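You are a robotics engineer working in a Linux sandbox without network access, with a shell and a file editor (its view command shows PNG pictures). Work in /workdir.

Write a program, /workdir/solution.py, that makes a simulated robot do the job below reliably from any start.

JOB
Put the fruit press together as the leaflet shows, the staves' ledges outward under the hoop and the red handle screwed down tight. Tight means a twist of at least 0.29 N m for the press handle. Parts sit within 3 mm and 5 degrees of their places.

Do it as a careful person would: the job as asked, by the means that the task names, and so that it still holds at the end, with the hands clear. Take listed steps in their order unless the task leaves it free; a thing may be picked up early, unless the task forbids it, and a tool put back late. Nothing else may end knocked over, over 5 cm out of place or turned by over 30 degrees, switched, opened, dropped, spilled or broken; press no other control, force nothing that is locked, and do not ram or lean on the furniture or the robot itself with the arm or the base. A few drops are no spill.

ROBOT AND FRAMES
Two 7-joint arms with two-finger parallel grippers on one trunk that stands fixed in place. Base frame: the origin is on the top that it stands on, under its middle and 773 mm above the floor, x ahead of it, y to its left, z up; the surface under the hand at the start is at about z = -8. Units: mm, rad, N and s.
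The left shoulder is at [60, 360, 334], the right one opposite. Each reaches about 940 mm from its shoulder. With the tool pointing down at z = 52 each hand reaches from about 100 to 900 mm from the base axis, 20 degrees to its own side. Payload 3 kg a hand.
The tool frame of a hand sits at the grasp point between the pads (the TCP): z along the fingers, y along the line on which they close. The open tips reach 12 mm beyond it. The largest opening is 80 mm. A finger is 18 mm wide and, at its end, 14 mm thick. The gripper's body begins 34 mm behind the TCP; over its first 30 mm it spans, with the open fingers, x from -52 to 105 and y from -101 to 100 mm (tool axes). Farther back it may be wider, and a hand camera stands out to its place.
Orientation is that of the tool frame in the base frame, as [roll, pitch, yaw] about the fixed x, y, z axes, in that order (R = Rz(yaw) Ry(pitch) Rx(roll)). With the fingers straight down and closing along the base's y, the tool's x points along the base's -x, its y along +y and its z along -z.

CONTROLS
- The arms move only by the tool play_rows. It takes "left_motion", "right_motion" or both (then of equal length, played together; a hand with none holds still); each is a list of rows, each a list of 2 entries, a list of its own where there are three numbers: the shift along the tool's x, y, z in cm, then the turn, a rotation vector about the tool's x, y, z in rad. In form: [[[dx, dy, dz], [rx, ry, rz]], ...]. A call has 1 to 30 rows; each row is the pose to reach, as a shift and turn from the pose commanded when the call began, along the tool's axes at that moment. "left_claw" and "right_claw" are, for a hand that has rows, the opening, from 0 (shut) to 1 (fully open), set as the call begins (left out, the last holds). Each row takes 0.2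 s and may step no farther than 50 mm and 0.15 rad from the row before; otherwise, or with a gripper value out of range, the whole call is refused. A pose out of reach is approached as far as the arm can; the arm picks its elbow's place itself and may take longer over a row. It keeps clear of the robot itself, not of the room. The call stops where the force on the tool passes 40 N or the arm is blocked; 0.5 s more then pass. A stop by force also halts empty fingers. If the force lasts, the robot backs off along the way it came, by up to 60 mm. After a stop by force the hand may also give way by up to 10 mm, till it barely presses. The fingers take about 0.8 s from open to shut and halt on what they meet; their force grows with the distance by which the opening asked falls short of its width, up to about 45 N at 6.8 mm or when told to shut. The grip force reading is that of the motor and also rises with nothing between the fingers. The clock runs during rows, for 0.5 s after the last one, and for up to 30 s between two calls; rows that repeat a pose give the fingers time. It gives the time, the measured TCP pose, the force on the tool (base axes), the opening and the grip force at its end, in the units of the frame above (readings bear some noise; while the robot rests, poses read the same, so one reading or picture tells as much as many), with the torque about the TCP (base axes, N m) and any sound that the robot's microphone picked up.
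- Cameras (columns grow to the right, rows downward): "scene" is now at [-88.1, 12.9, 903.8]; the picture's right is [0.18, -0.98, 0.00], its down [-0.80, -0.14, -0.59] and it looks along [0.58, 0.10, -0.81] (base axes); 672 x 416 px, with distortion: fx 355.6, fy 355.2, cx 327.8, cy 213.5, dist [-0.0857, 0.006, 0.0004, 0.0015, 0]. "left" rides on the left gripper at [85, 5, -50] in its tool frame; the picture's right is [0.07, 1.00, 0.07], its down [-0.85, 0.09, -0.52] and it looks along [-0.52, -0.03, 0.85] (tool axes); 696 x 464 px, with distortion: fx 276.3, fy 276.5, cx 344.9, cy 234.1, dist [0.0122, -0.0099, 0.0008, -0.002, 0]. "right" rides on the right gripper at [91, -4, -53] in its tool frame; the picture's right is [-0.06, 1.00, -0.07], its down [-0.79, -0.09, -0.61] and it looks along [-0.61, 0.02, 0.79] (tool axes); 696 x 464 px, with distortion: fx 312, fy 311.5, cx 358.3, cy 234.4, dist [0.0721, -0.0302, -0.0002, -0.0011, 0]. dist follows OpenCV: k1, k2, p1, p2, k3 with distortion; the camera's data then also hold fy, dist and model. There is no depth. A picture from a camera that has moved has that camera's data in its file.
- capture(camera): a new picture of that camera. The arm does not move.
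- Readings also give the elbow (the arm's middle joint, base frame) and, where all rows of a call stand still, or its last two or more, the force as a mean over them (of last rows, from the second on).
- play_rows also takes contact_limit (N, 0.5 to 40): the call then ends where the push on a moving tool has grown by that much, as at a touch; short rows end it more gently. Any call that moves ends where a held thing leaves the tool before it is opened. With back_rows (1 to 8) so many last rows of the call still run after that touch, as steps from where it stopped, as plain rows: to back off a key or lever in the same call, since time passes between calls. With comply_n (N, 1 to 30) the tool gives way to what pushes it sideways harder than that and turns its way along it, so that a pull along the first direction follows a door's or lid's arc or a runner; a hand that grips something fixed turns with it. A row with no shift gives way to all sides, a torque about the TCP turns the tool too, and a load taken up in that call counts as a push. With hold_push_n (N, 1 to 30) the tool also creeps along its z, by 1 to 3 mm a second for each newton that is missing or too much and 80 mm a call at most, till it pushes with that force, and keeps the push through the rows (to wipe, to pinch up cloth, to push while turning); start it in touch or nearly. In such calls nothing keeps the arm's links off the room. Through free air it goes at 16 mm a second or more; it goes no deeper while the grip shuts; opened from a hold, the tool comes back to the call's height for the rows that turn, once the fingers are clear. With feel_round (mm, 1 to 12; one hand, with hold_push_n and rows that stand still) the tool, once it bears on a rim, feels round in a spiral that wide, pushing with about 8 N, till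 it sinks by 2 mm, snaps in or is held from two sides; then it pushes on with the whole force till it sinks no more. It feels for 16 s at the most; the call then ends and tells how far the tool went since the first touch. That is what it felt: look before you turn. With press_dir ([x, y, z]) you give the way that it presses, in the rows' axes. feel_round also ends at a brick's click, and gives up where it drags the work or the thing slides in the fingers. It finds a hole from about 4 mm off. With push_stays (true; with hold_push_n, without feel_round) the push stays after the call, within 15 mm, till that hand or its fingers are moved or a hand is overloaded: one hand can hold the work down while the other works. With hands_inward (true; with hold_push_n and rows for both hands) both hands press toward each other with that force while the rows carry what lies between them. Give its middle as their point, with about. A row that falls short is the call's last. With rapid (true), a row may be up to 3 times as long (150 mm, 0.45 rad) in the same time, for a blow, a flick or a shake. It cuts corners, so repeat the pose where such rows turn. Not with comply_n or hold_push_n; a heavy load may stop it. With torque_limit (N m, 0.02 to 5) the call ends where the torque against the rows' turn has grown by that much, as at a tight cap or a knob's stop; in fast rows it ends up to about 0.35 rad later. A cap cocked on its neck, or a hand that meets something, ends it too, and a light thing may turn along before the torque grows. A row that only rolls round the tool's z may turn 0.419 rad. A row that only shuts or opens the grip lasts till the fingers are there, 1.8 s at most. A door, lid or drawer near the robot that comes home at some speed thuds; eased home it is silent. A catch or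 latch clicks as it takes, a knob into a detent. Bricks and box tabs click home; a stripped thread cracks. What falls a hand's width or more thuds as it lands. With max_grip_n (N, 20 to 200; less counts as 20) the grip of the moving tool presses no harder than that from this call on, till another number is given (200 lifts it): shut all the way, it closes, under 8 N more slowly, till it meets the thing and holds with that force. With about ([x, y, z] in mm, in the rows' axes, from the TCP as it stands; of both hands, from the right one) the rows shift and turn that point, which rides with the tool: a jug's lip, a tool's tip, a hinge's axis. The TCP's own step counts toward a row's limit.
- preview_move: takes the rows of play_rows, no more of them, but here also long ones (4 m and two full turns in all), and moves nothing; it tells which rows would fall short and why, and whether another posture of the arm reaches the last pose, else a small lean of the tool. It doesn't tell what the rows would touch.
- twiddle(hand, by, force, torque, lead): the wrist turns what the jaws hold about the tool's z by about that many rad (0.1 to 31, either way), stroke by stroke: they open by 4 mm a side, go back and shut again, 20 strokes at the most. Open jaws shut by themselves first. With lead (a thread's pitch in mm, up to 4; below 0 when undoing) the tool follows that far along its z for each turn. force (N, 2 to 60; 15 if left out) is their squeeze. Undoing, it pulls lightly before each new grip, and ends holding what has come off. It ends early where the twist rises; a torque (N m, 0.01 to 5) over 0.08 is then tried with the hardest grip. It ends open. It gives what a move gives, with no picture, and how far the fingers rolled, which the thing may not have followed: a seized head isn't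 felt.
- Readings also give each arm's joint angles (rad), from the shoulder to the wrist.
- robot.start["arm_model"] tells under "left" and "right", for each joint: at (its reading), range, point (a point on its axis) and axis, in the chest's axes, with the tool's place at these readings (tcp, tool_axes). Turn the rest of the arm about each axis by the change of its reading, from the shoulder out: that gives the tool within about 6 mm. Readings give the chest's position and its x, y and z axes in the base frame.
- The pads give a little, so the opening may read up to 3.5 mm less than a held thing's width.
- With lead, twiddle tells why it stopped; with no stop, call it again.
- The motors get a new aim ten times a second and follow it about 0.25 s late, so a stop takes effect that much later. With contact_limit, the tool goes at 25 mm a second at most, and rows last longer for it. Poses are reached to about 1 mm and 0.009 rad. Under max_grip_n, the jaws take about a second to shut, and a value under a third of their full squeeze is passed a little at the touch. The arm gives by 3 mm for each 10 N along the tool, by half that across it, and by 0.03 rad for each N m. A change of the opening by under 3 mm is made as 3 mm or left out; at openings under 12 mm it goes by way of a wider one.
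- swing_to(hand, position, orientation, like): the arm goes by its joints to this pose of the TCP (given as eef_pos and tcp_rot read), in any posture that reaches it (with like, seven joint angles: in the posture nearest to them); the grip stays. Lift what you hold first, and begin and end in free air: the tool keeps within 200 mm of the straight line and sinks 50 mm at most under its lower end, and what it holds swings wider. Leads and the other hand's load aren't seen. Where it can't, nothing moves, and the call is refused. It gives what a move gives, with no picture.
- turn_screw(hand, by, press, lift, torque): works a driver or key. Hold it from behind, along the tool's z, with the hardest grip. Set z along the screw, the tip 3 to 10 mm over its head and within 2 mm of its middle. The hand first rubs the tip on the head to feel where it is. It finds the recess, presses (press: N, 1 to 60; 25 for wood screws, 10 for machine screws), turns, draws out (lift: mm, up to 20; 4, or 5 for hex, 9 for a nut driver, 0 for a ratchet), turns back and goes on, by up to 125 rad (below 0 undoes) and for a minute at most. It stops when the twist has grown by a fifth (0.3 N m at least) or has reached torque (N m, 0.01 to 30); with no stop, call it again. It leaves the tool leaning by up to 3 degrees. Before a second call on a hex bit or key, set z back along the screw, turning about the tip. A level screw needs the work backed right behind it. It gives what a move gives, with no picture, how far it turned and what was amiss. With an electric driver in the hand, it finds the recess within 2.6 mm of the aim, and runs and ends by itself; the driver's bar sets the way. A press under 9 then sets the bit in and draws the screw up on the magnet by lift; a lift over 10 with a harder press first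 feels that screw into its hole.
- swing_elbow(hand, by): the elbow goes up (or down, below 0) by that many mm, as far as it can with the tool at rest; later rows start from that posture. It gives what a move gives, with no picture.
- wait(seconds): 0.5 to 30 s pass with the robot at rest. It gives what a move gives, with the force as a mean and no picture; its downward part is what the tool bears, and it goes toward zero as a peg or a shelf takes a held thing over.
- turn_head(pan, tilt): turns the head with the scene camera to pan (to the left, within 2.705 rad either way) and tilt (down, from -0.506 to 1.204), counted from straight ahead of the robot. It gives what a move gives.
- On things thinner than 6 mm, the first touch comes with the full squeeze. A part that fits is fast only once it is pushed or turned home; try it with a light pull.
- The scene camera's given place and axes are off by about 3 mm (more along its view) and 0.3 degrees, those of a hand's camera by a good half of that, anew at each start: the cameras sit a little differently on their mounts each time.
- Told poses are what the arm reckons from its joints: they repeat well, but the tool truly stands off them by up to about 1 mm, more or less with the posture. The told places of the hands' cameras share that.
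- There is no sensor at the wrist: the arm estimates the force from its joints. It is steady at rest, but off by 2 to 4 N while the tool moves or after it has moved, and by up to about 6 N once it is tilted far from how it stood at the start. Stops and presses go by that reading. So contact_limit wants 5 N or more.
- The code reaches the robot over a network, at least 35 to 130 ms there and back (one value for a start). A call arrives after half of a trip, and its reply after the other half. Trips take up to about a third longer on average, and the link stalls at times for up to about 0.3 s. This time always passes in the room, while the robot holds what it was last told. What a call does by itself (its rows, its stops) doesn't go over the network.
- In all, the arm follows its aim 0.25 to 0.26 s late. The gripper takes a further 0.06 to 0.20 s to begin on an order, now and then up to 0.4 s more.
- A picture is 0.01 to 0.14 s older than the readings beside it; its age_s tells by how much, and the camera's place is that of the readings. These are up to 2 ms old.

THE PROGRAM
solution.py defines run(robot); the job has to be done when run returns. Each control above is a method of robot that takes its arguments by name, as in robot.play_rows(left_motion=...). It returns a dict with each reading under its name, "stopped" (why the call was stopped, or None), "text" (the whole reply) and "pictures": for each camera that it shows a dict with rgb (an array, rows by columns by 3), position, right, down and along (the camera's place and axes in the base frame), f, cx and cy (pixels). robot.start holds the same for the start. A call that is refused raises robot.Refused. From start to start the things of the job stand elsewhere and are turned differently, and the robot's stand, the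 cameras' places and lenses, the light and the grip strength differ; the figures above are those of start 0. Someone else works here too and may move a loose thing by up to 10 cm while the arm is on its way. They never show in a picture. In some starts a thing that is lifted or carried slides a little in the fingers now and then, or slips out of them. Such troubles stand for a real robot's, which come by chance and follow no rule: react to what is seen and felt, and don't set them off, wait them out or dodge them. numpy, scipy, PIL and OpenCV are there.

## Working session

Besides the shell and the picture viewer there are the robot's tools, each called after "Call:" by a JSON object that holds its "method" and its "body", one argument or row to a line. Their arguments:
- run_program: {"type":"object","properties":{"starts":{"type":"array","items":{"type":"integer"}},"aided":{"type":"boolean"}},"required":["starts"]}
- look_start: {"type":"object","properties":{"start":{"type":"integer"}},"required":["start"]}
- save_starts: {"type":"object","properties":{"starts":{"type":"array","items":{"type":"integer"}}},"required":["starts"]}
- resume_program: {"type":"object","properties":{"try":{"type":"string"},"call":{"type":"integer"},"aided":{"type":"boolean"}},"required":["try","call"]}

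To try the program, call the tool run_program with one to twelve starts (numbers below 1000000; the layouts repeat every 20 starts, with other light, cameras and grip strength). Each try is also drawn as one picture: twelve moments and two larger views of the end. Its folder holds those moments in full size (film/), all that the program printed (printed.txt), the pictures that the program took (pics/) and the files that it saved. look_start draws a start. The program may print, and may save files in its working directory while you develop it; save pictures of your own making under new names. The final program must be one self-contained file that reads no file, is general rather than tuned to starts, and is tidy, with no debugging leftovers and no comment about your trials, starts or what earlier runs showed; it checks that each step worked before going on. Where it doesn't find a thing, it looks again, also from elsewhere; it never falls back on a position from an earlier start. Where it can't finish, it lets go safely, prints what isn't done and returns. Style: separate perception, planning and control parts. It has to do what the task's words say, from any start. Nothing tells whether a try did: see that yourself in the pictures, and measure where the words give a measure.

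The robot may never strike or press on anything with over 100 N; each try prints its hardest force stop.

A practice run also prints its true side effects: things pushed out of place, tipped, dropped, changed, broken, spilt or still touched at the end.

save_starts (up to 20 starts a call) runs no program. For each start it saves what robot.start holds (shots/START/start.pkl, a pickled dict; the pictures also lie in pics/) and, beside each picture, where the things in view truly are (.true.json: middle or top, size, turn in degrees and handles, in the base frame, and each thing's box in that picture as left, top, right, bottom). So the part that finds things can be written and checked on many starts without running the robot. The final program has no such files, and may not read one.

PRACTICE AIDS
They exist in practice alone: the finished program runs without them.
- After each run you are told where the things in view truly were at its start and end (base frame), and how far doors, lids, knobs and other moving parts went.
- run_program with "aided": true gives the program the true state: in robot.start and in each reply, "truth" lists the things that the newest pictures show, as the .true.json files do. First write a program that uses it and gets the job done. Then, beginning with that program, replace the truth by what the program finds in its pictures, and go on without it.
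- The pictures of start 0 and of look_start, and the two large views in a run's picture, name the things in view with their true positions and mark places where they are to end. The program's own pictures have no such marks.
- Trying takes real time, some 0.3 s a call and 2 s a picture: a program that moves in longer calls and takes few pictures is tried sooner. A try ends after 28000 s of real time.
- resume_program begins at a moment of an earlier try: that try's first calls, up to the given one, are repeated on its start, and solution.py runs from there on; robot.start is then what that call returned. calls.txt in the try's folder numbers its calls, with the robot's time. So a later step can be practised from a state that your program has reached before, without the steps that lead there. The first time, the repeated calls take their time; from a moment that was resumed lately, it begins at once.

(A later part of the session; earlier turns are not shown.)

```bash
cd /workdir && cat src/e_planning.py src/f_control.py
```

```text
# ======================================================================================================
# Planning
# ======================================================================================================

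FINGERTIP, WRIST = 12.0, 207.0  # beyond and behind the tool's origin
MAX_LEAN = 0.72
STAVE_LEAN = 0.16  # the hand leans outward so that its connector passes the spindle
WIDE_LEAN = 0.4
LEAST_HOLD = 2.8  # the pads have to cover this much of a thing
HOVER = 28.0  # the hand takes a last look from this far back
HAND_CORNERS = [(x, side * y, z) for x, y, z in ((-24, 101, -34), (24, 101, -34), (-52, 18, -42), (108, 30, -42))
                for side in (-1, 1)]
PUT_ON_PRESS, PASS_OVER, LAY_DOWN = range(3)  # what a grasp is good for


def assembly_order():
    """The leaflet's steps: each part's shape and its seat in the pan's frame."""
    heights = FLOOR + np.cumsum([0] + [shape.height for shape in (DRAIN, PLATE, BLOCK, BLOCK, WASHER)])
    stack = [(shape, Pose(z * Z)) for shape, z in zip((DRAIN, PLATE, BLOCK, BLOCK, WASHER, HANDLE), heights)]
    staves = [(STAVE, slot_frame(index)) for index in range(3, 3 + SLOTS)]
    hoop = (HOOP, Pose((FLOOR + LEDGE_TOP) * Z, turn(np.pi / 2 * Z)))
    return [stack[0], *staves, hoop, *stack[1:]]


def misfit(part, goal):
    """How far a part is off its place, as a share of what the job allows."""
    return max(norm(part.middle - goal.middle) / 3, part.tilt / np.radians(5)) if part.score > 0.4 else np.inf


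def tool_axes(facing, lean=0.0):
    """Fingers down, the camera on the side with this heading, the hand leaning toward that side."""
    return turn(facing * Z) @ turn(lean * Y) @ np.diag([1.0, -1.0, -1.0])


def facing_of(axes):
    return heading(swing(axes[:, 2], -Z) @ axes[:, 0])


def lean_of(axes):
    return angle_between(axes[:, 2], -Z)


class Grasp:
    """A tool pose, the thing's width and depth between the pads there, and the opening on the way in."""

    def __init__(self, pose, width, depth, opening, purpose, cost):
        self.pose, self.width, self.depth, self.opening = pose, width, depth, opening
        self.purpose, self.cost = purpose, cost

    def backed(self, distance):
        return self.pose.shifted(-distance * self.pose.z)


def top_grasp(thing, facing, lean, spare=16):
    """A hold from which the thing can be put on the press: a hoop's lug, or else the top. The facing
    counts from the thing's x."""
    shape, scale = thing.shape, thing.scale
    if shape is STAVE:
        out, width, depth = 0, 26 * scale, 12.3
    elif shape is HOOP:
        out, width, depth = 74 * scale + FINGERTIP * np.sin(lean), 12 * scale, shape.height * scale - 2
    else:
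        _, radius, bottom, top = shape.tubes[-1]
        out, width, depth = 0, 2 * radius * scale, min((top - bottom) * scale - 1.5, 17)
    height = shape.height * scale - depth + FINGERTIP * np.cos(lean) + 9 * abs(np.sin(lean))
    pose = thing.pose @ Pose(out * level(facing) + height * Z, tool_axes(facing, lean))
    return Grasp(pose, width, depth, width + spare, PUT_ON_PRESS, 5 * abs(lean) + 2 * (abs(lean) > WIDE_LEAN))


def top_grasps(thing):
    between_wings = [end + aside for end in (0, np.pi) for aside in (0, -0.35, 0.35)]
    facings = {STAVE: [0], HOOP: [0, np.pi], HANDLE: between_wings}.get(thing.shape, np.arange(24) * np.pi / 12)
    leans = {STAVE: [STAVE_LEAN, 0.6], HOOP: [0, 0.2]}.get(thing.shape, [0, 0.2, -0.6])
    return [top_grasp(thing, *choice) for choice in itertools.product(facings, [*leans, WIDE_LEAN], (16, 9))]


def side_grasps(thing):
    """Other ways to lift a thing that has fallen or stands awkwardly. They all call for a second grasp."""
    if abs(thing.pose.z[2]) < 0.94:
        facings = heading(thing.pose.z) + np.array([0, np.pi])
    else:
        facings = heading(thing.pose.x) + np.arange(4) * np.pi / 2
    places = np.linspace(0, thing.shape.height, int(thing.shape.height / 10) + 3)[1:-1]
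    for facing, lean, along in itertools.product(facings, np.linspace(-0.66, 0.66, 7), places):
        axes = tool_axes(facing, lean)
        pose = Pose(thing.world(along * Z) - 3 * axes[:, 2], axes)
        points = pose.local(thing.cloud)
        _, across, down = points[(np.abs(points[:, 0]) < 10) & (points[:, 2] < FINGERTIP + 2)].T
        if not len(across) or np.ptp(across) > 60:
            continue
        middle, width = (across.min() + across.max()) / 2, np.ptp(across)
        depth = FINGERTIP - max(down[side * (across - middle) > width / 2 - 2].min() for side in (-1, 1))
        if thing.shape is not STAVE:
            purpose, cost = LAY_DOWN, 18 + 4 * (pose.z @ thing.pose.z)
        elif 15 < along < 45 and pose.x @ thing.pose.z < -0.75 and pose.z @ thing.pose.z > -0.2:
            purpose, cost = PASS_OVER, 12 + abs(along - 41) / 15  # the top sticks out, away from the camera
        else:
            purpose, cost = LAY_DOWN, 17 + abs(along - 41) / 15
        for spare in (16, 8):
            yield Grasp(pose.shifted(middle * pose.y), width, depth, width + spare, purpose, cost + 2 * abs(lean))


def clearance(tool, opening, points):
    """The least distance between the open hand and those of the points that its fingertips pass."""
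    points = tool.local(points)
    return hand_shape(opening).distance(points[points[:, 2] < FINGERTIP + 0.5]).min(initial=50)


def landing(grasp, points, table):
    """How far short of the grasp the fingertips have to stay to keep off the points and the table."""
    x, y, z = grasp.pose.local(points).T
    outer = grasp.opening / 2 + 14
    below = z[(np.abs(x) < 11) & (np.abs(y) > grasp.width / 2) & (np.abs(y) < outer + 2)]
    tips = grasp.pose(list(itertools.product((-9, 9), (-outer, outer), [FINGERTIP])))
    return max(0, FINGERTIP + 1 - below.min(initial=np.inf), table + 1 - tips[:, 2].min())


def strain(tool, shoulder):
    """How hard a pose is on the arm: its wrist is too near the shoulder or too far off, or much turned."""
    reach = apart(tool(-WRIST * Z), shoulder)
    return max(0, 315 - reach, reach - 750) / 8, abs(wrap(facing_of(tool.R) - 0.6 * np.sign(shoulder[1])))


def points_near(things, place, radius):
    points = np.concatenate([thing.cloud for thing in things])
    return points[apart(points, place) < radius]


def best_grasp(thing, obstacles, table, shoulder, failed):
    """The grasp that is deep, clear of other things, easy on the arm and unlike the tool poses that failed.
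    Its cost is infinite if the hand cannot get at the thing."""
    others = points_near(obstacles, thing.middle, 240)

    def priced(grasp):
        short, spare = landing(grasp, others, table), grasp.depth - LEAST_HOLD - 1
        pose = grasp.pose = grasp.backed(min(short, spare))
        grasp.depth -= min(short, spare)
        points = others if grasp.purpose == PUT_ON_PRESS else np.concatenate([others, thing.cloud])
        room = clearance(pose, grasp.opening, points)
        possible = (lean_of(pose.R) < MAX_LEAN and pose(HAND_CORNERS)[:, 2].min() > table + 8 and room > -5
                    and clearance(grasp.backed(HOVER), grasp.opening, points) > 1)
        tried = sum((pose.y @ other.y) ** 2 for other in failed if norm(pose.p - other.p) < 12)
        awkward = np.dot(strain(pose, shoulder), (1, 1) if grasp.purpose == PUT_ON_PRESS else (0.4, 0.2))
        grasp.cost += 0.15 * max(0, 7 - room) ** 2 + 0.5 * max(0, 8 - grasp.depth) + 25 * (short > spare + 1)
        grasp.cost += awkward + 8 * abs(pose.y[2]) + 4 * tried
        grasp.cost += 0.1 * (grasp.width - grasp.opening) if possible else np.inf
        return grasp

    grasps = [priced(grasp) for grasp in top_grasps(thing)]
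    if min(grasp.cost for grasp in grasps) > 11:
        grasps += [priced(grasp) for grasp in side_grasps(thing)]
    return min(grasps, key=lambda grasp: grasp.cost)


def carried_to(tool, held, seat):
    """The tool pose that brings the held thing to the seat; round things keep their turn."""
    if held.shape in (STAVE, HOOP):
        return seat @ held.pose.inverse() @ tool
    return tool.turned(swing(held.pose.z, seat.z), held.pose.p).shifted(seat.p - held.pose.p)


def way_round(start, goal, post, keep):
    """Level waypoints from start to goal that stay so far from an upright post."""
    a, b = (start - post) * (1, 1, 0), (goal - post) * (1, 1, 0)
    nearest = a + (b - a) * np.clip(-(a @ (b - a)) / (norm(b - a) ** 2 + 1e-9), 0, 1)
    if norm(nearest) > min(keep, norm(a), norm(b)) - 5:
        return []
    sweep = wrap(heading(b) - heading(a))
    first, last = (np.arccos(min(1.0, keep / norm(end))) for end in (a, b))
    return list(post + keep * level(heading(a) + np.sign(sweep) * np.linspace(first, abs(sweep) - last, 5)))


def resting_place(tool, held, shoulder, pan, points, avoided):
    """The tool pose that sets the held thing down beside the pan, clear of the points: as upright, or a
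    fallen stave as level, as the hand's lean allows."""
    lying = held.shape is STAVE and held.tilt > 0.6
    righting = rotvec(swing(held.pose.z, level(heading(held.pose.z)) if lying else Z))
    turns = [turn(share * righting) for share in np.linspace(1, 0, 21)]
    righted = min(turns, key=lambda rotation: max(lean_of(rotation @ tool.R), MAX_LEAN))
    options = []
    for facing, x, y in itertools.product((0.1, np.pi / 2), range(0, 131, 26), range(-140, 341, 20)):
        spot = pan.pose.p + (x, y, MAT.height)
        rotation = turn((facing * np.sign(shoulder[1]) - facing_of(righted @ tool.R)) * Z) @ righted
        placed = held.at(held.pose.turned(rotation, held.middle))
        placed.pose = placed.pose.shifted(spot - (*placed.middle[:2], placed.lowest))
        pose, near = placed.pose @ held.pose.inverse() @ tool, points[apart(points, spot) < 200]
        room = min(clearance(pose, 50, near), placed.distance(near).min(initial=25))
        worry = 8 * sum(apart(spot, other) < 30 for other in avoided) + apart(spot, tool.p) / 60
        options.append((room - worry - 3 * strain(pose, shoulder)[0], pose))
    return max(options, key=lambda option: option[0])[1]


def pressing_pose(goal):
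    """The tool pose and the opening at which the fingertips rest on a part that is home."""
    if goal.shape is STAVE:
        return Pose(goal.top + FINGERTIP * Z, goal.pose.R @ tool_axes(0, STAVE_LEAN)), 0
    return Pose(goal.top + FINGERTIP * Z, tool_axes(0)), 16


# ======================================================================================================
# Control
# ======================================================================================================

class Trouble(Exception):
    """A step did not work out as planned."""


class Slip(Trouble):
    """The held thing has left the fingers."""


class OutOfReach(Trouble):
    """The hand fell short of a pose without meeting anything."""


def steps_between(a, b, stride, twist=0.14):
    """Evenly spaced poses after a and up to b."""
    rotation = rotvec(a.R.T @ b.R)
    count = int(max(1, np.ceil(norm(b.p - a.p) / stride - 1e-6), np.ceil(norm(rotation) / twist - 1e-6)))
    return [Pose(a.p + (b.p - a.p) * t, a.R @ turn(rotation * t)) for t in np.arange(1, count + 1) / count]


class Arm:
    """One arm with its gripper and camera."""

    def __init__(self, robot, name):
        self.robot, self.name = robot, name
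        self.side = 1 if name == "left" else -1
        self.shoulder = np.array([60.0, 360.0 * self.side, 334.0])
        self._read(robot.start)
        self.aim = self.pose  # the pose last commanded, from which rows are counted
        self.load, self.load_width = None, 0.0  # the held thing, in the tool frame
        self.wary = False  # whether it feels its way down
        self.mount_error = Pose()
        self.mount = self.pose.inverse() @ View(robot.start["pictures"][name]).pose

    def _read(self, reply):
        def value(key):
            return np.array(reply[f"{self.name}_{key}"], float)
        self.pose = Pose(value("eef_pos"), Rotation.from_euler("xyz", value("tcp_rot")).as_matrix())
        self.twist, self.joints, self.width = value("torque")[2], value("joint angles"), float(value("width"))

    def _play(self, poses, opening=None, **options):
        rows = [self.aim.inverse() @ pose for pose in poses]
        options[f"{self.name}_motion"] = [[(row.p / 10).tolist(), rotvec(row.R).tolist()] for row in rows]
        if opening is not None:
            options[f"{self.name}_claw"] = float(np.clip(opening / 80, 0, 1))
        reply = self.robot.play_rows(**options)
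        self._read(reply)
        self.aim = self.pose if reply["stopped"] or "out of reach" in reply["text"] else poses[-1]
        if self.load and self.width < min(0.6 * self.load_width, 5):
            self.load = None
            raise Slip("it slipped out of the fingers")
        return reply["stopped"]

    # ---- moving

    def is_at(self, pose, distance, angle):
        return norm(self.pose.p - pose.p) < distance and norm(rotvec(self.pose.R.T @ pose.R)) < angle

    def _follow(self, poses, opening=None):
        """Moves through free air along closely spaced poses."""
        while poses:
            poses = steps_between(self.aim, poses[0], 45) + poses[1:]
            part, poses = poses[:20], poses[20:]
            stopped = self._play(part, opening)
            if stopped:
                self._play([self.aim] * 2)  # fingers that have lost their load are shut by then
                raise Trouble(f"the {self.name} arm was stopped: {stopped}")
            if not self.is_at(part[-1], 25, 0.25):
                self.aim = self.pose
                raise OutOfReach(f"the {self.name} arm does not reach that far")

    def move(self, goal, stride=25.0):
        """A straight move through free air."""
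        for _ in range(3):
            self._follow(steps_between(self.aim, goal, stride) + [goal])
            if self.is_at(goal, 1.6, 0.02):
                return
            self.aim = self.pose
        raise OutOfReach(f"the {self.name} hand does not get to its goal")

    def touch(self, goal, force=6.0, stride=3.0):
        """A slow straight move that ends where it meets something. Tells how far it fell short."""
        stride = max(stride, norm(goal.p - self.aim.p) / 28)
        self._play(steps_between(self.aim, goal, stride) + [goal], contact_limit=force)
        return norm(self.pose.p - goal.p)

    def push(self, goal):
        """A short move against something, to which the arm gives like a spring."""
        self._play(steps_between(self.aim, goal, 2) + [goal])

    def rise(self, height):
        if self.pose.p[2] < height - 2:
            self._follow(steps_between(self.aim, self.aim.shifted((height - self.aim.p[2]) * Z), 20))

    def _easiest_facing(self, place):
        """The facing at which the wrist is in the middle of its range."""
        return heading(place - self.shoulder) + self.side * 0.75 * np.pi

    def travel(self, goal, height, via=(), opening=None):
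        """Up to a safe height, across and down to the goal, turning the way that the wrist allows."""
        start = self.aim
        guess = heading(start.p - self.shoulder) + self.side * (np.pi + self.joints[6])
        first = guess + wrap(facing_of(start.R) - guess)
        last = self._easiest_facing(goal.p) + wrap(facing_of(goal.R) - self._easiest_facing(goal.p))
        leans = [rotvec(tool_axes(a).T @ pose.R) for a, pose in ((first, start), (last, goal))]
        corners = np.array([start.p, *via, goal.p])
        corners[:, 2] = np.maximum(corners[:, 2], height + 100 * max(0, norm(leans).max() - 0.3))
        gone = np.r_[0, np.cumsum(norm(np.diff(corners, axis=0)) + 1e-6)]
        count = int(max(gone[-1] / 40, (abs(last - first) + norm(leans[1] - leans[0])) / 0.138)) + 1
        poses = steps_between(start, Pose(corners[0], start.R), 25)
        for t in np.arange(count + 1) / count:
            axes = tool_axes(first + (last - first) * t) @ turn(leans[0] + (leans[1] - leans[0]) * t)
            poses.append(Pose([np.interp(t * gone[-1], gone, column) for column in corners.T], axes))
        self._follow(poses + poses[-1:], opening)
        if self.wary and goal.p[2] < height - 20 and self.touch(goal, 9, 10) > 8:
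            raise Trouble("something is in the hand's way")
        self.move(goal)

    def park(self):
        home = Pose((470, 500 * self.side, 330), tool_axes(self.side * np.pi / 2))
        if not self.is_at(home, 20, 0.2):
            self.travel(home, 290)
            self.straighten(290)

    def straighten(self, height):
        """Brings the elbow back up after it has swung aside, with the hand at least at that height."""
        if abs(self.joints[2]) > 0.7 or abs(self.joints[4]) > 0.9:
            self.rise(height)
            azimuth, easiest = -self.side * heading(self.pose.p - self.shoulder), self._easiest_facing(self.pose.p)
            wrist = self.side * wrap(facing_of(self.pose.R) - easiest) - np.pi / 4
            with contextlib.suppress(self.robot.Refused):
                self._read(self.robot.swing_to(
                    hand=self.name, position=self.pose.p.tolist(), like=[azimuth, -0.2, 0, 2.4, 0, 0.9, wrist],
                    orientation=Rotation.from_matrix(self.pose.R).as_euler("xyz").tolist()))
                self.aim = self.pose

    def roll(self, angle, stride=0.4, **options):
        """Turns about the tool's axis, clockwise from above. Tells how far it got."""
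        start = self.aim
        self._play(steps_between(start, start @ Pose(R=turn(angle * Z)), 10, stride), **options)
        return rotvec(start.R.T @ self.aim.R)[2]

    def feel_for_hole(self, radius):
        self._play([self.aim] * 5, hold_push_n=8, feel_round=radius)
        self.aim = self.pose

    # ---- holding

    @property
    def held(self):
        return self.load.at(self.pose @ self.load.pose)

    @held.setter
    def held(self, thing):
        self.load = thing.at(self.pose.inverse() @ thing.pose)

    def grip(self, thing, grasp):
        """Feels its way to the grasp and shuts the fingers on the thing."""
        self.move(grasp.backed(21))
        if self.touch(grasp.pose, 7, 3) > min(grasp.depth - LEAST_HOLD, 7):
            raise Trouble("the fingers met something on their way in")
        self.shut()
        least = grasp.width - 4.5 if grasp.purpose == PUT_ON_PRESS else 5
        if not least < self.width < grasp.width + 2.5:
            raise Trouble(f"the fingers shut to {self.width:.0f} mm, not to {grasp.width:.0f} mm")
        self.held, self.load_width = thing, self.width

    def shut(self):
        self._play([self.aim], 0)

    def open(self, opening):
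        self.load = None
        self._play([self.aim], opening)

    # ---- looking

    def look(self):
        picture = self.robot.capture(camera=self.name)["pictures"][self.name]
        return View(picture, Thing(finger_shape(self.width), self.pose), self.mount_error)

    def look_at(self, target, facing, slant, distance, height):
        """Looks at the target from that side, slant and distance, or from as near to there as the arm gets."""
        sight = self.mount.R @ (0, -0.12, 1)
        axes = tool_axes(facing, slant - np.arctan2(-sight[0], sight[2]))
        place = target + distance * (np.sin(slant) * level(facing) + np.cos(slant) * Z) - axes @ self.mount.p
        wrist = (place - WRIST * axes[:, 2] - self.shoulder) * (1, 1, 0)
        place += unit(wrist) * np.clip(norm(wrist), 315, 720) - wrist
        with contextlib.suppress(OutOfReach):
            self.travel(Pose(place, axes), height, opening=None if self.load else 80)
        return self.look()
```

```bash
cd /workdir && sed -n 1,330p src/g_job.py
```

```text
# ======================================================================================================
# The job
# ======================================================================================================

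TIGHT = 0.29  # N m
ATTEMPTS = 12  # at one part


class PanMoved(Trouble):
    """The pan is not where it was last seen."""


class Bench:
    """The two arms, of which one works at a time, and what their cameras have found on the table."""

    def __init__(self, robot):
        self.left, self.right = Arm(robot, "left"), Arm(robot, "right")
        self.arm = self.left
        self.pan = None
        self.table_heights = {}  # as each arm reckons it
        self.done, self.to_do = [], assembly_order()
        self.loose = {}  # the things that lie about, and the views in which they were found
        self.mats = {}  # on each arm's side
        self.mishaps = []  # where parts fell or were laid down again
        self.missed = []  # things that were not there at a closer look

    @property
    def idle_arm(self):
        return self.left if self.arm is self.right else self.right

    @property
    def press(self):
        return [self.pan, *(self.pan.rider(*step) for step in self.done)]

    @property
    def safe_height(self):
        return self.pan.top[2] + 45 if self.pan else 230

    def obstacles(self, but=None):
        return self.press + [thing for thing in self.loose if thing is not but]

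    def wanted(self, shape):
        return sum(other is shape for other, _ in self.to_do)

    def arm_for(self, shape, place=Z):
        """The arm on the side where such parts are laid out, unless the place is well over on the other."""
        own, other = (self.right, self.left) if shape is STAVE else (self.left, self.right)
        return own if place[1] * own.side > -170 else other

    def use(self, arm):
        """Makes this the working arm, with the other one out of the way and its camera calibrated."""
        self.arm = arm
        self.idle_arm.park()
        if arm not in self.table_heights:
            self.measure_pan()
        self.pan = self.pan.at(Pose((*self.pan.pose.p[:2], self.table_heights[arm]), self.pan.pose.R))

    def look_at(self, target, facing, slant, distance):
        """The facing counts from straight ahead toward the working arm's own side."""
        height = self.safe_height + (60 if self.arm.load else 0)
        return self.arm.look_at(target, self.arm.side * facing, slant, distance, height)

    # ---- the pan

    def pan_sightings(self):
        """Looks for the pan from one place after another; yields each rough find with its view."""
        first = self.pan.pose.p if self.pan else np.array([520.0, 0.0, -5.0])
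        for shift in ((0, 0, 0), (0, 0, 0), (40, 160, 0), (40, -160, 0), (160, 0, 0)):
            view = self.look_at(first + shift, 1.57, 0.3, 420)
            pan = find_pan(view, first + shift, [self.pan.scale] if self.pan else np.arange(0.88, 1.08, 0.035))
            if pan:
                yield pan, view
        raise Trouble("the pan is not to be seen")

    def measure_pan(self):
        for pan, view in self.pan_sightings():
            views = [view] + [self.look_at(pan.world(RING_TOP * Z), *where) for where in
                              ((3.0, 0.5, 250), (1.57, 0.75, 250), (0.1, 0.45, 215), (0.1, 0.1, 400))]
            pan, mount_error = calibrate(pan, views, 0.003 if self.pan else 0.1)
            if pan.score > 0.45:
                self.pan, self.arm.mount_error, self.table_heights[self.arm] = pan, mount_error, pan.pose.p[2]
                return

    def find_pan_again(self):
        for pan, view in self.pan_sightings():
            views = [view, self.look_at(pan.pose.p, 0.1, 0.45, 400)]
            self.pan = fit(pan, views, (5, 5, 0, 0, 0, 0.1))
            self.find_turn_of_pan(views, np.pi)
            with contextlib.suppress(PanMoved):
                self.track_pan(views)
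                return

    def find_turn_of_pan(self, views, doubt):
        staves = [step for step in self.done if step[0] is STAVE]
        for angles in (np.arange(-doubt, doubt, 0.035), np.arange(-0.03, 0.03, 0.006)):
            self.pan = best_turn(self.pan, angles, views, riders=staves)

    def track_pan(self, views, held=()):
        """Brings the pan's pose up to date. Its turn shows only as long as a slot is empty."""
        spread = (5, 5, 0, 0, 0, 0.08 if self.wanted(STAVE) else 0)
        pan = fit(self.pan, views, spread, [*self.press[1:], *held], tries=400)
        if pan.score < 0.42:
            raise PanMoved("the pan is not where it was")
        self.pan = pan

    # ---- the loose parts

    def note(self, found, views):
        for thing in without_doubles(found, self.loose):
            if sum(other.shape is thing.shape and norm(other.middle - thing.middle) < 10 for other in self.missed) < 3:
                self.loose[thing] = views

    def survey(self, shape, centre):
        """Finds the parts that are laid out round the centre, either the staves or all the others."""
        self.use(self.arm_for(shape, centre))
        if shape is STAVE:
            views = [self.look_at(centre + (-30, 0, 50), facing, 0.72, 350) for facing in (0.45, -0.1)]
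            found = find_standing_staves(views, self.pan, centre, self.press)
        else:
            views = [self.look_at(centre + (x, 40, 0), 0.5, slant, 380) for x, slant in ((-40, 0.1), (80, 0.3))]
            plans = [PlanView(view, centre, 380) for view in views]
            found = [part for kind in (DRAIN, HOOP, PLATE, BLOCK, WASHER, HANDLE) if self.wanted(kind)
                     for part in find_parts(kind, plans, self.pan, self.press)[:self.wanted(kind)]]
        self.mats[self.arm] = self.mats.get(self.arm) or find_mat(views, self.pan, centre)
        self.note(found, views)

    def look_round(self, shape, centre):
        """Looks at a place from four sides and finds the parts of this shape there, however they lie."""
        self.use(self.arm_for(shape, centre))
        self.arm.straighten(self.safe_height + 60)
        centre, radius = np.r_[centre[:2], self.pan.pose.p[2]], 190
        views = [self.look_at(centre, facing, 0.45, 340) for facing in (4.2, 2.9, 1.5, 0.1)]
        for thing in [thing for thing in self.loose if apart(thing.middle, centre) < radius]:
            if refine(thing, views, (1, 1, 1, 0.02, 0.02, 0.05), self.obstacles(thing)).score < 0.42:
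                del self.loose[thing]
        plans = [PlanView(view, centre, radius + 50) for view in views]
        if shape is STAVE:
            self.note(find_any_staves(views, self.pan, centre, radius, self.obstacles()), views)
            self.note(find_parts(HOLDER, plans[1::2], self.pan, self.press, [MAT.height]), views)
        else:
            found = find_parts(shape, plans, self.pan, self.press, range(6, 110 if len(self.done) > 1 else 40, 14))
            if max([part.score for part in found], default=0) < 0.55 and shape not in (HOOP, PLATE):
                found += find_parts(shape, plans, self.pan, self.press, tilt=2.0 if shape is DRAIN else np.pi / 2)
            self.note(best_first(found)[:self.wanted(shape)], views)

    def find(self, shape):
        """The loose parts of this shape. It looks, in more and more places, as long as none is known."""
        side = self.arm_for(shape).side
        own = [self.pan.pose.p + (x, side * y, 0) for x, y in ((0, 300), (140, 300), (-90, 330), (0, 460), (70, 130))]
        others = [self.pan.pose.p + (x, -side * y, 0) for x, y in ((0, 20), (30, 260))]
        looks = [(self.survey, own[0]), *((self.look_round, spot) for spot in self.mishaps[:-4:-1]),
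                 *((self.survey, spot) for spot in own[1:]), *((self.look_round, spot) for spot in own + others)]
        while not any(thing.shape is shape for thing in self.loose):
            if not looks:
                return []
            look, spot = looks.pop(0)
            look(shape, spot)
        return [thing for thing in self.loose if thing.shape is shape]

    def look_closely(self, thing):
        """The thing's exact pose, seen from just over it. If it has not moved, the earlier views give its depth."""
        view, earlier = self.arm.look(), self.loose.pop(thing)
        tilt = 0.15 if thing.shape is not STAVE else 0.04 * (thing.tilt > 1e-3)
        spread = np.array([5, 5, 2, tilt, tilt, 0.15 * (thing.shape in (STAVE, HOOP, HANDLE) or thing.tilt > 0.5)])
        near = fit_lying(thing, [view], spread, self.obstacles())
        if near.score < 0.4:
            self.missed.append(thing)
            self.mishaps.append(thing.middle)
            raise Trouble("it is not where it was")
        if norm(np.cross(near.top - thing.top, unit(near.top - view.pose.p))) < 3:
            spread[3:5] *= near.tilt > 1e-3
            near = refine(near, [view, *earlier], spread, self.obstacles(), Pose(near.middle), (3, 2, 1.5))
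        self.loose[near] = earlier if norm(near.top - thing.top) < 3 else []
        return near


class Job(Bench):
    """Builds the press step by step."""

    def __init__(self, robot):
        super().__init__(robot)
        self.setbacks = (Trouble, robot.Refused)
        self.failed_grasps = []
        self.brought = False  # whether the step's part has been over its seat

    # ---- taking a part

    def plan_grasp(self, thing):
        shoulder = self.arm_for(thing.shape, thing.middle).shoulder
        obstacles = [*self.obstacles(thing), *filter(None, self.mats.values())]
        return best_grasp(thing, obstacles, self.pan.pose.p[2], shoulder, self.failed_grasps)

    def take(self, things):
        """Gets one of the things into a hand, and tells whether it is held so that it can go on the press.
        Those in the pan come first, then the far ones, which hide the others from the camera."""
        def rank(option):
            thing, grasp = option
            in_pan = apart(thing.cloud, self.pan.pose.p).min() < 70
            return grasp.cost - thing.middle[0] / 25 + 10 * grasp.purpose - 50 * in_pan

        thing, grasp = min(((thing, self.plan_grasp(thing)) for thing in things), key=rank)
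        if grasp.cost == np.inf:
            del self.loose[thing]
            self.missed.append(thing)
            raise Trouble("the hand cannot get at it")
        self.use(self.arm_for(thing.shape, thing.middle))
        self.arm.straighten(self.safe_height + 60)
        self.failed_grasps.append(grasp.pose)
        self.arm.travel(grasp.backed(HOVER), self.safe_height, opening=grasp.opening)
        near = self.look_closely(thing)
        grasp.pose = near.pose @ thing.pose.inverse() @ grasp.pose
        self.arm.grip(near, grasp)
        self.failed_grasps.pop()
        del self.loose[near]
        if grasp.purpose == PASS_OVER:
            self.pass_over()
        elif grasp.purpose == LAY_DOWN:
            self.look_round(thing.shape, self.lay_down())
        return grasp.purpose != LAY_DOWN

    def pass_over(self):
        """Holds a stave up so that the other hand can look at it and take it by its top."""
        giver, taker = self.arm, self.idle_arm
        height = self.safe_height + 100
        giver.travel(Pose((600, 120 * giver.side, height), tool_axes(1.9 * giver.side, 0.95)), self.safe_height)
        try:
            taker.travel(giver.pose @ Pose((-85, 0, 55), [Z, -Y, X]), height, opening=80)
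            views = [giver.look(), taker.look()]
            giver.held = stave = fit_offered(giver.held, views, views[0].fingers)
            if stave.score < 0.35 or giver.pose.local(stave.top)[0] > -33:
                raise Trouble("its top does not stick out of the fingers")
            grasp = top_grasp(stave, 0, STAVE_LEAN)
            taker.travel(grasp.backed(90), height, opening=grasp.opening)
            taker.grip(stave, grasp)
            self.arm = taker
        finally:
            empty = self.idle_arm
            empty.open(50)
            empty.move(empty.aim.shifted(-90 * empty.aim.z))
            self.use(self.arm)

    def lay_down(self):
        """Sets the held part down on a free spot, and tells where."""
        arm = self.arm
        rims = [mat.world(mat.shape.edges[:, 0]) for mat in self.mats.values() if mat]
        points = np.concatenate([thing.cloud for thing in self.obstacles()] + rims)
        rest = resting_place(arm.pose, arm.held, arm.shoulder, self.pan, points, self.mishaps)
        arm.wary = True
        arm.travel(rest.shifted(25 * Z), self.safe_height + 50)
        arm.touch(rest.shifted(-(MAT.height + 1) * Z), 5, 2)
        self.mishaps.append(arm.held.middle)
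        arm.open(arm.width + 24)
        arm.move(arm.aim.shifted(-HOVER * arm.aim.z))
        return self.mishaps[-1]

    # ---- putting it in place

    def check_hold(self):
        """Looks at the held part and the pan together."""
        self.brought = True
        view = self.arm.look()
        held = fit_held(self.arm.held, [view], self.arm.pose)
        if held.score < 0.25:
            raise Trouble("it is not seen between the fingers")
        self.arm.held = held
        self.track_pan([view], [held])

    def over_seat(self, seat, z):
        """The tool pose that holds the part over its seat with its underside at z."""
        goal = self.pan.rider(self.arm.load.shape, seat).pose
        return carried_to(self.arm.pose, self.arm.held, goal.shifted((z - goal.p[2]) * Z))

    def set_stave(self, seat):
        arm, ring = self.arm, self.pan.world(RING_TOP * Z)[2]
        high = self.over_seat(seat, ring + 88)
        arm.travel(high, max(high.p[2], arm.pose.p[2]), way_round(arm.pose.p, high.p, self.pan.pose.p, 75))
        self.check_hold()
        for nudge in (0, 0, 0.5, -0.5, 0.25, -0.25, 0.9, -0.9, 0, 1.3, -1.3, 0.6, -0.6):
            arm.move(self.over_seat(seat, ring + 5), 20)
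            self.check_hold()
            aim = seat @ Pose(nudge * X)
            arm.move(self.over_seat(aim, ring + 2.5))
            arm.touch(self.over_seat(aim, ring - 4.5), 6, 1.5)
            if arm.held.pose.p[2] < ring - 1.7:
                arm.open(arm.width + 10)
                arm.move(arm.aim.shifted(15 * Z))
                return
            arm.rise(arm.pose.p[2] + 4)
        raise Trouble("it does not go into its slot")

    def set_hoop(self, seat):
        arm, tops = self.arm, self.pan.world((FLOOR + STAVE.height) * Z)[2]
        if arm.load.pose.x[0] * self.pan.rider(HOOP, seat).pose.x[1] * arm.side < 0:
            arm.held = arm.held.at(arm.held.pose @ Pose(R=turn(np.pi * Z)))  # the held lug goes to the arm's side
        high = self.over_seat(seat, self.pan.top[2] + 30)
        arm.travel(high, high.p[2])
        self.check_hold()
        for nudge in (0 * X, 0 * X, X, -X, Y, -Y):
            arm.move(self.over_seat(seat, tops + 8), 15)
            self.check_hold()
            aim = seat @ Pose(1.2 * nudge)
            arm.move(self.over_seat(aim, tops + 3))
            if arm.touch(self.over_seat(aim, tops - 5), 6, 2) < 2.5:
                self.lower_hoop(seat)
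                return
        raise Trouble("it does not go over the staves")

    def lower_hoop(self, seat):
        self.arm.touch(self.over_seat(seat, self.pan.world(seat.p)[2] - 1.5), 25, 2)
        self.arm.open(self.arm.width + 14)
        self.arm.rise(self.arm.pose.p[2] + 50)

    def shift_hoop(self, hoop, seat):
        """Takes a hoop that sits askew by its higher lug and sets it down level and centred."""
        on_pan = self.pan.pose.inverse() @ hoop.pose
        lug = max((0, np.pi), key=lambda facing: hoop.pose.R @ level(facing) @ (0, 0.01 * self.arm.side, 1))
        self.use(self.left if hoop.pose.R[1] @ level(lug) > 0 else self.right)
        grasp = top_grasp(hoop, lug, WIDE_LEAN)
        self.arm.travel(grasp.backed(HOVER), self.safe_height, opening=grasp.opening)
        self.track_pan([self.arm.look()], [hoop])
        hoop = hoop.at(self.pan.pose @ on_pan)
        self.arm.grip(hoop, top_grasp(hoop, lug, WIDE_LEAN))
        self.lower_hoop(seat)

    def thread(self, seat):
        """Lowers the held part onto the spindle as far as it or the hand can go."""
        arm, tip = self.arm, self.pan.top[2]
        high = self.over_seat(seat, tip + 22)
        high = high.turned(turn(wrap(0.6 * arm.side - facing_of(high.R)) * Z), self.pan.pose.p)
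        arm.travel(high, high.p[2])
```

```bash
cd /workdir && sed -n 330,800p src/g_job.py; cat src/z_dev.py
```

```text
        arm.travel(high, high.p[2])
        for attempt in range(4):
            self.check_hold()
            above = self.over_seat(seat, tip + 3)
            arm.move(above)
            depth = min(tip + 2.5 - self.pan.world(seat.p)[2], above.p[2] - (tip - 30))
            down = above.shifted(-depth * Z)
            if depth - arm.touch(down, 6, 4) < 9 and attempt:
                arm.feel_for_hole(4)
                arm.touch(arm.aim.shifted((down.p[2] - arm.aim.p[2]) * Z), 6, 4)
            if above.p[2] - arm.pose.p[2] >= 9:
                return
            arm.move(above.shifted(15 * Z))
        raise Trouble("it does not go onto the spindle")

    def stack(self, seat):
        self.thread(seat)
        self.arm.open(self.arm.width + 14)
        self.arm.rise(self.pan.top[2] + 25)

    def press_home(self, shape, seat):
        """Pushes a part down to its seat with the fingertips, as far as the palm stays over the spindle."""
        pose, opening = pressing_pose(self.pan.rider(shape, seat))
        lowest = max(pose.p[2] - 5, self.pan.top[2] - 30 if opening else -np.inf)
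        self.arm.travel(pose.shifted((self.safe_height - pose.p[2]) * Z), self.safe_height, opening=opening)
        self.arm.touch(pose.shifted((lowest - pose.p[2]) * Z), 14, 4)
        self.arm.rise(self.pan.top[2] + 15)

    # ---- checking it

    def inspect(self, shape, seat, views=()):
        """The part at its seat, as these views or else two new ones show it."""
        if not views:
            goal = self.pan.rider(shape, seat)
            facing = self.arm.side * heading(goal.pose.x) if shape is STAVE else 0.9
            views = [self.look_at(goal.top, facing + aside, 0.5, 220) for aside in (0.6, -0.6)]
        self.track_pan(views, [self.pan.rider(shape, seat)])
        return fit_seated(self.pan.rider(shape, seat), views, self.press)

    def is_placed(self, shape, seat, views=()):
        """Whether the part is on its seat. If it has caught on the way down, it is pressed home."""
        for attempt in range(4):
            part = self.inspect(shape, seat, () if attempt else views)
            if misfit(part, self.pan.rider(shape, seat)) < {HOOP: 0.45 * bool(attempt), HANDLE: 6}.get(shape, 0.85):
                break
            if attempt and part.score < 0.36:
                return False
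            if attempt and shape is HOOP:
                self.shift_hoop(part, seat)
            elif attempt and shape is not HANDLE:
                self.press_home(shape, seat)
        return True

    def flaws(self):
        """The parts, with their seats, that a last look from three sides does not find in place. The handle's
        height vouches for the stack under it."""
        views = [self.look_at(self.pan.middle, facing, 0.55, 260) for facing in (4.1, 2.1, 0.1)]
        self.track_pan(views)
        self.find_turn_of_pan(views, 0.3)
        self.track_pan(views)
        pan, *goals = self.press
        for goal, (shape, seat) in zip(goals, self.done):
            if shape in (STAVE, HOOP, HANDLE):
                part = fit_seated(goal, views, [pan, *(other for other in goals if other is not goal)])
                if misfit(part, goal) > 0.9:
                    yield part, seat

    # ---- screwing the handle down

    def screw_down(self, seat):
        """Turns the handle by half turns, gripping its hub between the wings, till it is tight."""
        self.use(self.left)
        arm, handle = self.arm, self.inspect(HANDLE, seat)
        end = 0.4 + wrap(2 * (heading(handle.pose.x) - 0.4)) / 2
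        top, lowest = (z + FINGERTIP + 6 for z in (handle.pose.p[2], self.pan.world(seat.p)[2]))
        arm.straighten(self.safe_height + 60)
        arm.travel(Pose((*self.pan.pose.p[:2], top + 25), tool_axes(end)), self.safe_height, opening=80)
        idle = []
        for stroke in range(24):
            arm.move(Pose((*self.pan.pose.p[:2], max(lowest, top - stroke * THREAD_PITCH / 2)), tool_axes(end)), 6)
            arm.roll(1e-3 - np.pi)
            idle.append(arm.twist)
            if self.stroke(idle):
                arm.rise(self.safe_height)
                return
            self.track_pan([arm.look()], [self.pan.rider(HANDLE, seat)])
        raise Trouble("it does not get tight")

    def stroke(self, idle):
        """Half a turn of the handle; tells whether it got tight. The twist reading drifts with the arm's
        motion, so what counts is its drop as the fingers let go, and that twice. Idle readings are collected."""
        arm, left, goal, proofs = self.arm, np.pi, 0.65, 0
        arm.shut()
        arm.push(arm.aim.shifted(-4 * Z))
        snug = False
        while left > 0.02:
            wish = min(left, 0.06 if snug else np.pi / 4)
            got = arm.roll(wish, 0.03) if snug else arm.roll(wish, 0.14, torque_limit=0.45)
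            left -= max(got, 0.02)
            twist = arm.twist - np.median(idle)
            snug = snug or got < wish - 0.01 or twist > 0.38
            if not snug:
                idle.append(arm.twist)
            elif twist < goal:
                goal = max(0.45, goal - 0.007)
            else:
                loaded = arm.twist
                arm.open(80)
                proofs += loaded - arm.twist > 1.45 * TIGHT
                if proofs == 2:
                    return True
                arm.shut()
                left = max(left, 0.06)
        arm.open(80)
        return False

    # ---- the whole

    def attempt(self, shape, seat):
        """One go at a step, from wherever the last one left off. Tells whether the step is done."""
        placed = self.brought and not self.arm.load and self.is_placed(shape, seat)
        if not placed:
            self.brought = False
            if not self.pan:
                self.use(self.arm_for(shape))
            if not self.arm.load:
                things = self.find(shape)
                if not things:
                    raise LookupError(f"the {shape.name} is not to be found")
                if not self.take(things):
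                    return False
            {STAVE: self.set_stave, HOOP: self.set_hoop}.get(shape, self.stack)(seat)
            placed = self.is_placed(shape, seat, [self.arm.look()])
        if placed and shape is HANDLE:
            self.screw_down(seat)
        return placed

    def recover(self, shape, trouble):
        arm = self.arm
        if isinstance(trouble, Slip):
            self.mishaps.append(arm.pose.p)
            self.left.wary = self.right.wary = True
        if not arm.load:
            arm.open(arm.width + 6)
            arm.rise(self.safe_height)
        if isinstance(trouble, PanMoved):
            self.find_pan_again()
        elif isinstance(trouble, Slip):
            self.look_round(shape, self.mishaps[-1])
        elif arm.load:
            self.look_round(shape, self.lay_down())

    def step(self, shape, seat):
        self.brought, trouble = False, None
        for _ in range(ATTEMPTS):
            try:
                if trouble:
                    self.recover(shape, trouble)
                trouble = None
                if self.attempt(shape, seat):
                    return
            except self.setbacks as setback:
                trouble = setback
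                print(f"{shape.name}: {trouble}")
        raise Trouble(f"the {shape.name} failed {ATTEMPTS} times")

    def build(self):
        while self.to_do:
            self.step(*self.to_do[0])
            self.done.append(self.to_do.pop(0))
        flaws = dict(self.flaws())
        for part, seat in flaws.items():
            if part.shape is HOOP and part.score > 0.4:
                self.shift_hoop(part, seat)
                flaws = dict(self.flaws())
        if flaws:
            raise Trouble("not seen in place at the end: " + ", ".join(part.shape.name for part in flaws))

    def withdraw(self):
        """Sets down what is still held and takes the hands clear."""
        with contextlib.suppress(*self.setbacks):
            if self.arm.load:
                self.lay_down()
        for arm in (self.arm, self.idle_arm):
            with contextlib.suppress(*self.setbacks):
                if not arm.load:
                    arm.open(arm.width + 10)
                arm.park()


def run(robot):
    job = Job(robot)
    try:
        job.build()
        print("The press is together and its handle is tight.")
    except (*job.setbacks, LookupError) as trouble:
        print(f"Stopped: {trouble}. Not done:", ", ".join(shape.name for shape, _ in job.to_do) or "the last check")
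    job.withdraw()


# ---------------------------------------------------------------- development wrapper
import pickle, sys, traceback, time as _time
np.set_printoptions(precision=2, suppress=True, linewidth=200)
_LOG = {'calls': [], 'fits': [], 'views': {}}
_TXT = []
def _say(*a):
    _TXT.append('[%d] ' % len(_LOG['calls']) + ' '.join(str(x) for x in a))
_print = print
def print(*a):
    _say('PRINT', *a); _print('[%d]' % len(_LOG['calls']), *a)
def _strip(o):
    o = dict(o); o['pictures'] = {k: {a: b for a, b in p.items() if a != 'rgb'} for k, p in o.get('pictures', {}).items()}; return o
class _Proxy:
    def __init__(s, r): s._r = r; s.start = r.start; s.Refused = r.Refused; _LOG['start'] = _strip(r.start)
    def __getattr__(s, name):
        def call(**kw):
            try: o = getattr(s._r, name)(**kw)
            except s.Refused as e:
                _LOG['calls'].append((name, kw, {'refused': str(e)})); _say('REFUSED', name, e); raise
            _LOG['calls'].append((name, kw, _strip(o)))
            if name == 'capture':
                cv2.imwrite('c%04d.png' % len(_LOG['calls']), o['pictures'][kw['camera']]['rgb'][:, :, ::-1]); _say('capture', kw['camera'])
            else:
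                h = kw.get('hand') or ('left' if 'left_motion' in kw else 'right')
                _say('  ', name[:5], h[0], len(kw.get(h + '_motion', [])), {k[-9:]: round(v, 2) for k, v in kw.items() if isinstance(v, (int, float))}, 't=%.0f' % o['clock'], o[h + '_eef_pos'], o[h + '_tcp_rot'], 'F', o[h + '_contact_force'], 'Tz', o[h + '_torque'][2], 'w', o[h + '_width'], o[h + '_finger_force'], 'q', np.round(o[h + '_joint angles'], 1).tolist(), (o['stopped'] or '')[:110])
            return o
        return call
_look = Arm.look
def _look2(s):
    v = _look(s); v.n = len(_LOG['calls']); _LOG['views'][v.n] = (s.name, s.pose.p, s.pose.R, s.width, s.mount_error.p, s.mount_error.R); return v
Arm.look = _look2
def _t(t): return (t.shape.name, t.pose.p, t.pose.R, t.scale, float(t.score))
_refine = refine
def refine(thing, views, prior, blockers=(), *a, **k):
    r = _refine(thing, views, prior, blockers, *a, **k); f = sys._getframe(1)
    if f.f_code.co_name == 'fit': f = f.f_back
    _LOG['fits'].append((len(_LOG['calls']), f.f_code.co_name, [v.n for v in views], _t(thing), _t(r), [_t(b) for b in blockers]))
    if not f.f_code.co_name.startswith(('find', 'fit_ly')) or r.score > .42:
        _say('fit', f.f_code.co_name, r.shape.name, '%.2f' % r.score, r.pose.p, 'moved', r.pose.p - thing.pose.p, 'tilt %.1f yaw %.1f' % (np.degrees(r.tilt), np.degrees(heading(r.pose.x))))
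    return r
_calibrate = calibrate
def calibrate(*a):
    p, m = _calibrate(*a); _say('CAL', p.pose.p, '%.4f %.2f %.1f' % (p.scale, p.score, np.degrees(heading(p.pose.x))), m.p, rotvec(m.R) * 1000); return p, m
_step = Job.step
def _step2(s, shape, seat):
    _say('STEP', len(s.done), shape.name); _LOG['job'] = len(s.done); return _step(s, shape, seat)
Job.step = _step2
_stroke = Job.stroke
def _stroke2(s, idle):
    n = len(_LOG['calls']); r = _stroke(s, idle)
    if r:
        C = _LOG['calls']; _print('twist', [round(C[k-1][2]['left_torque'][2] - C[k][2]['left_torque'][2], 2) for k in range(n, len(C)) if C[k][1].get('left_claw') == 1])
    return r
Job.stroke = _stroke2
_grip = Arm.grip
def _grip2(s, thing, g):
    _say('GRIP', s.name, thing.shape.name, 'purpose', g.purpose, 'cost %.1f w %.1f open %.1f depth %.1f' % (g.cost, g.width, g.opening, g.depth), 'at', thing.local(g.pose.p), 'lean %.2f' % lean_of(g.pose.R)); return _grip(s, thing, g)
Arm.grip = _grip2
_INJ = {'p': {'stave': .25, 'drain plate': .4, 'hoop': .2, 'pressing plate': .2, 'block': .1, 'washer': .2, 'handle': .25}, 'due': None, 'n': 0, 'max': 4}
_play = Arm._play
def _play2(s, poses, opening=None, **o):
    if not s.load: _INJ['due'] = None
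    elif _INJ['due'] is None:
        R = _INJ['rng']; _INJ['due'] = int(R.integers(2, 20)) if R.random() < _INJ['p'].get(s.load.shape.name, 0) and _INJ['n'] < _INJ['max'] and s.held.lowest < 50 else 10 ** 6
    if s.load and not o and _INJ['due'] <= len(poses):
        k = max(1, _INJ['due']); _INJ['n'] += 1; load = s.load; _play(s, poses[:k], opening); s.load = None
        _say('INJECT', load.shape.name, s.pose.p); _play(s, poses[k - 1:k], s.width + 5); s.load = load
        return _play(s, poses[k - 1:k], 0)
    if s.load: _INJ['due'] -= len(poses) if not o else -10 ** 6
    return _play(s, poses, opening, **o)
Arm._play = _play2
_run = run
def run(robot):
    t0 = _time.time(); _INJ['rng'] = np.random.default_rng(int(robot.start['pictures']['left']['f'] * 1000))
    try: _run(_Proxy(robot))
    except Exception: _say(traceback.format_exc()); _print(traceback.format_exc()[-600:])
    finally:
        pickle.dump(_LOG, open('log.pkl', 'wb')); open('log.txt', 'w').write('\n'.join(_TXT) + '\n')
        _print('last step', _LOG.get('job'), 'calls', len(_LOG['calls']), 'real %.0f' % (_time.time() - t0))
```

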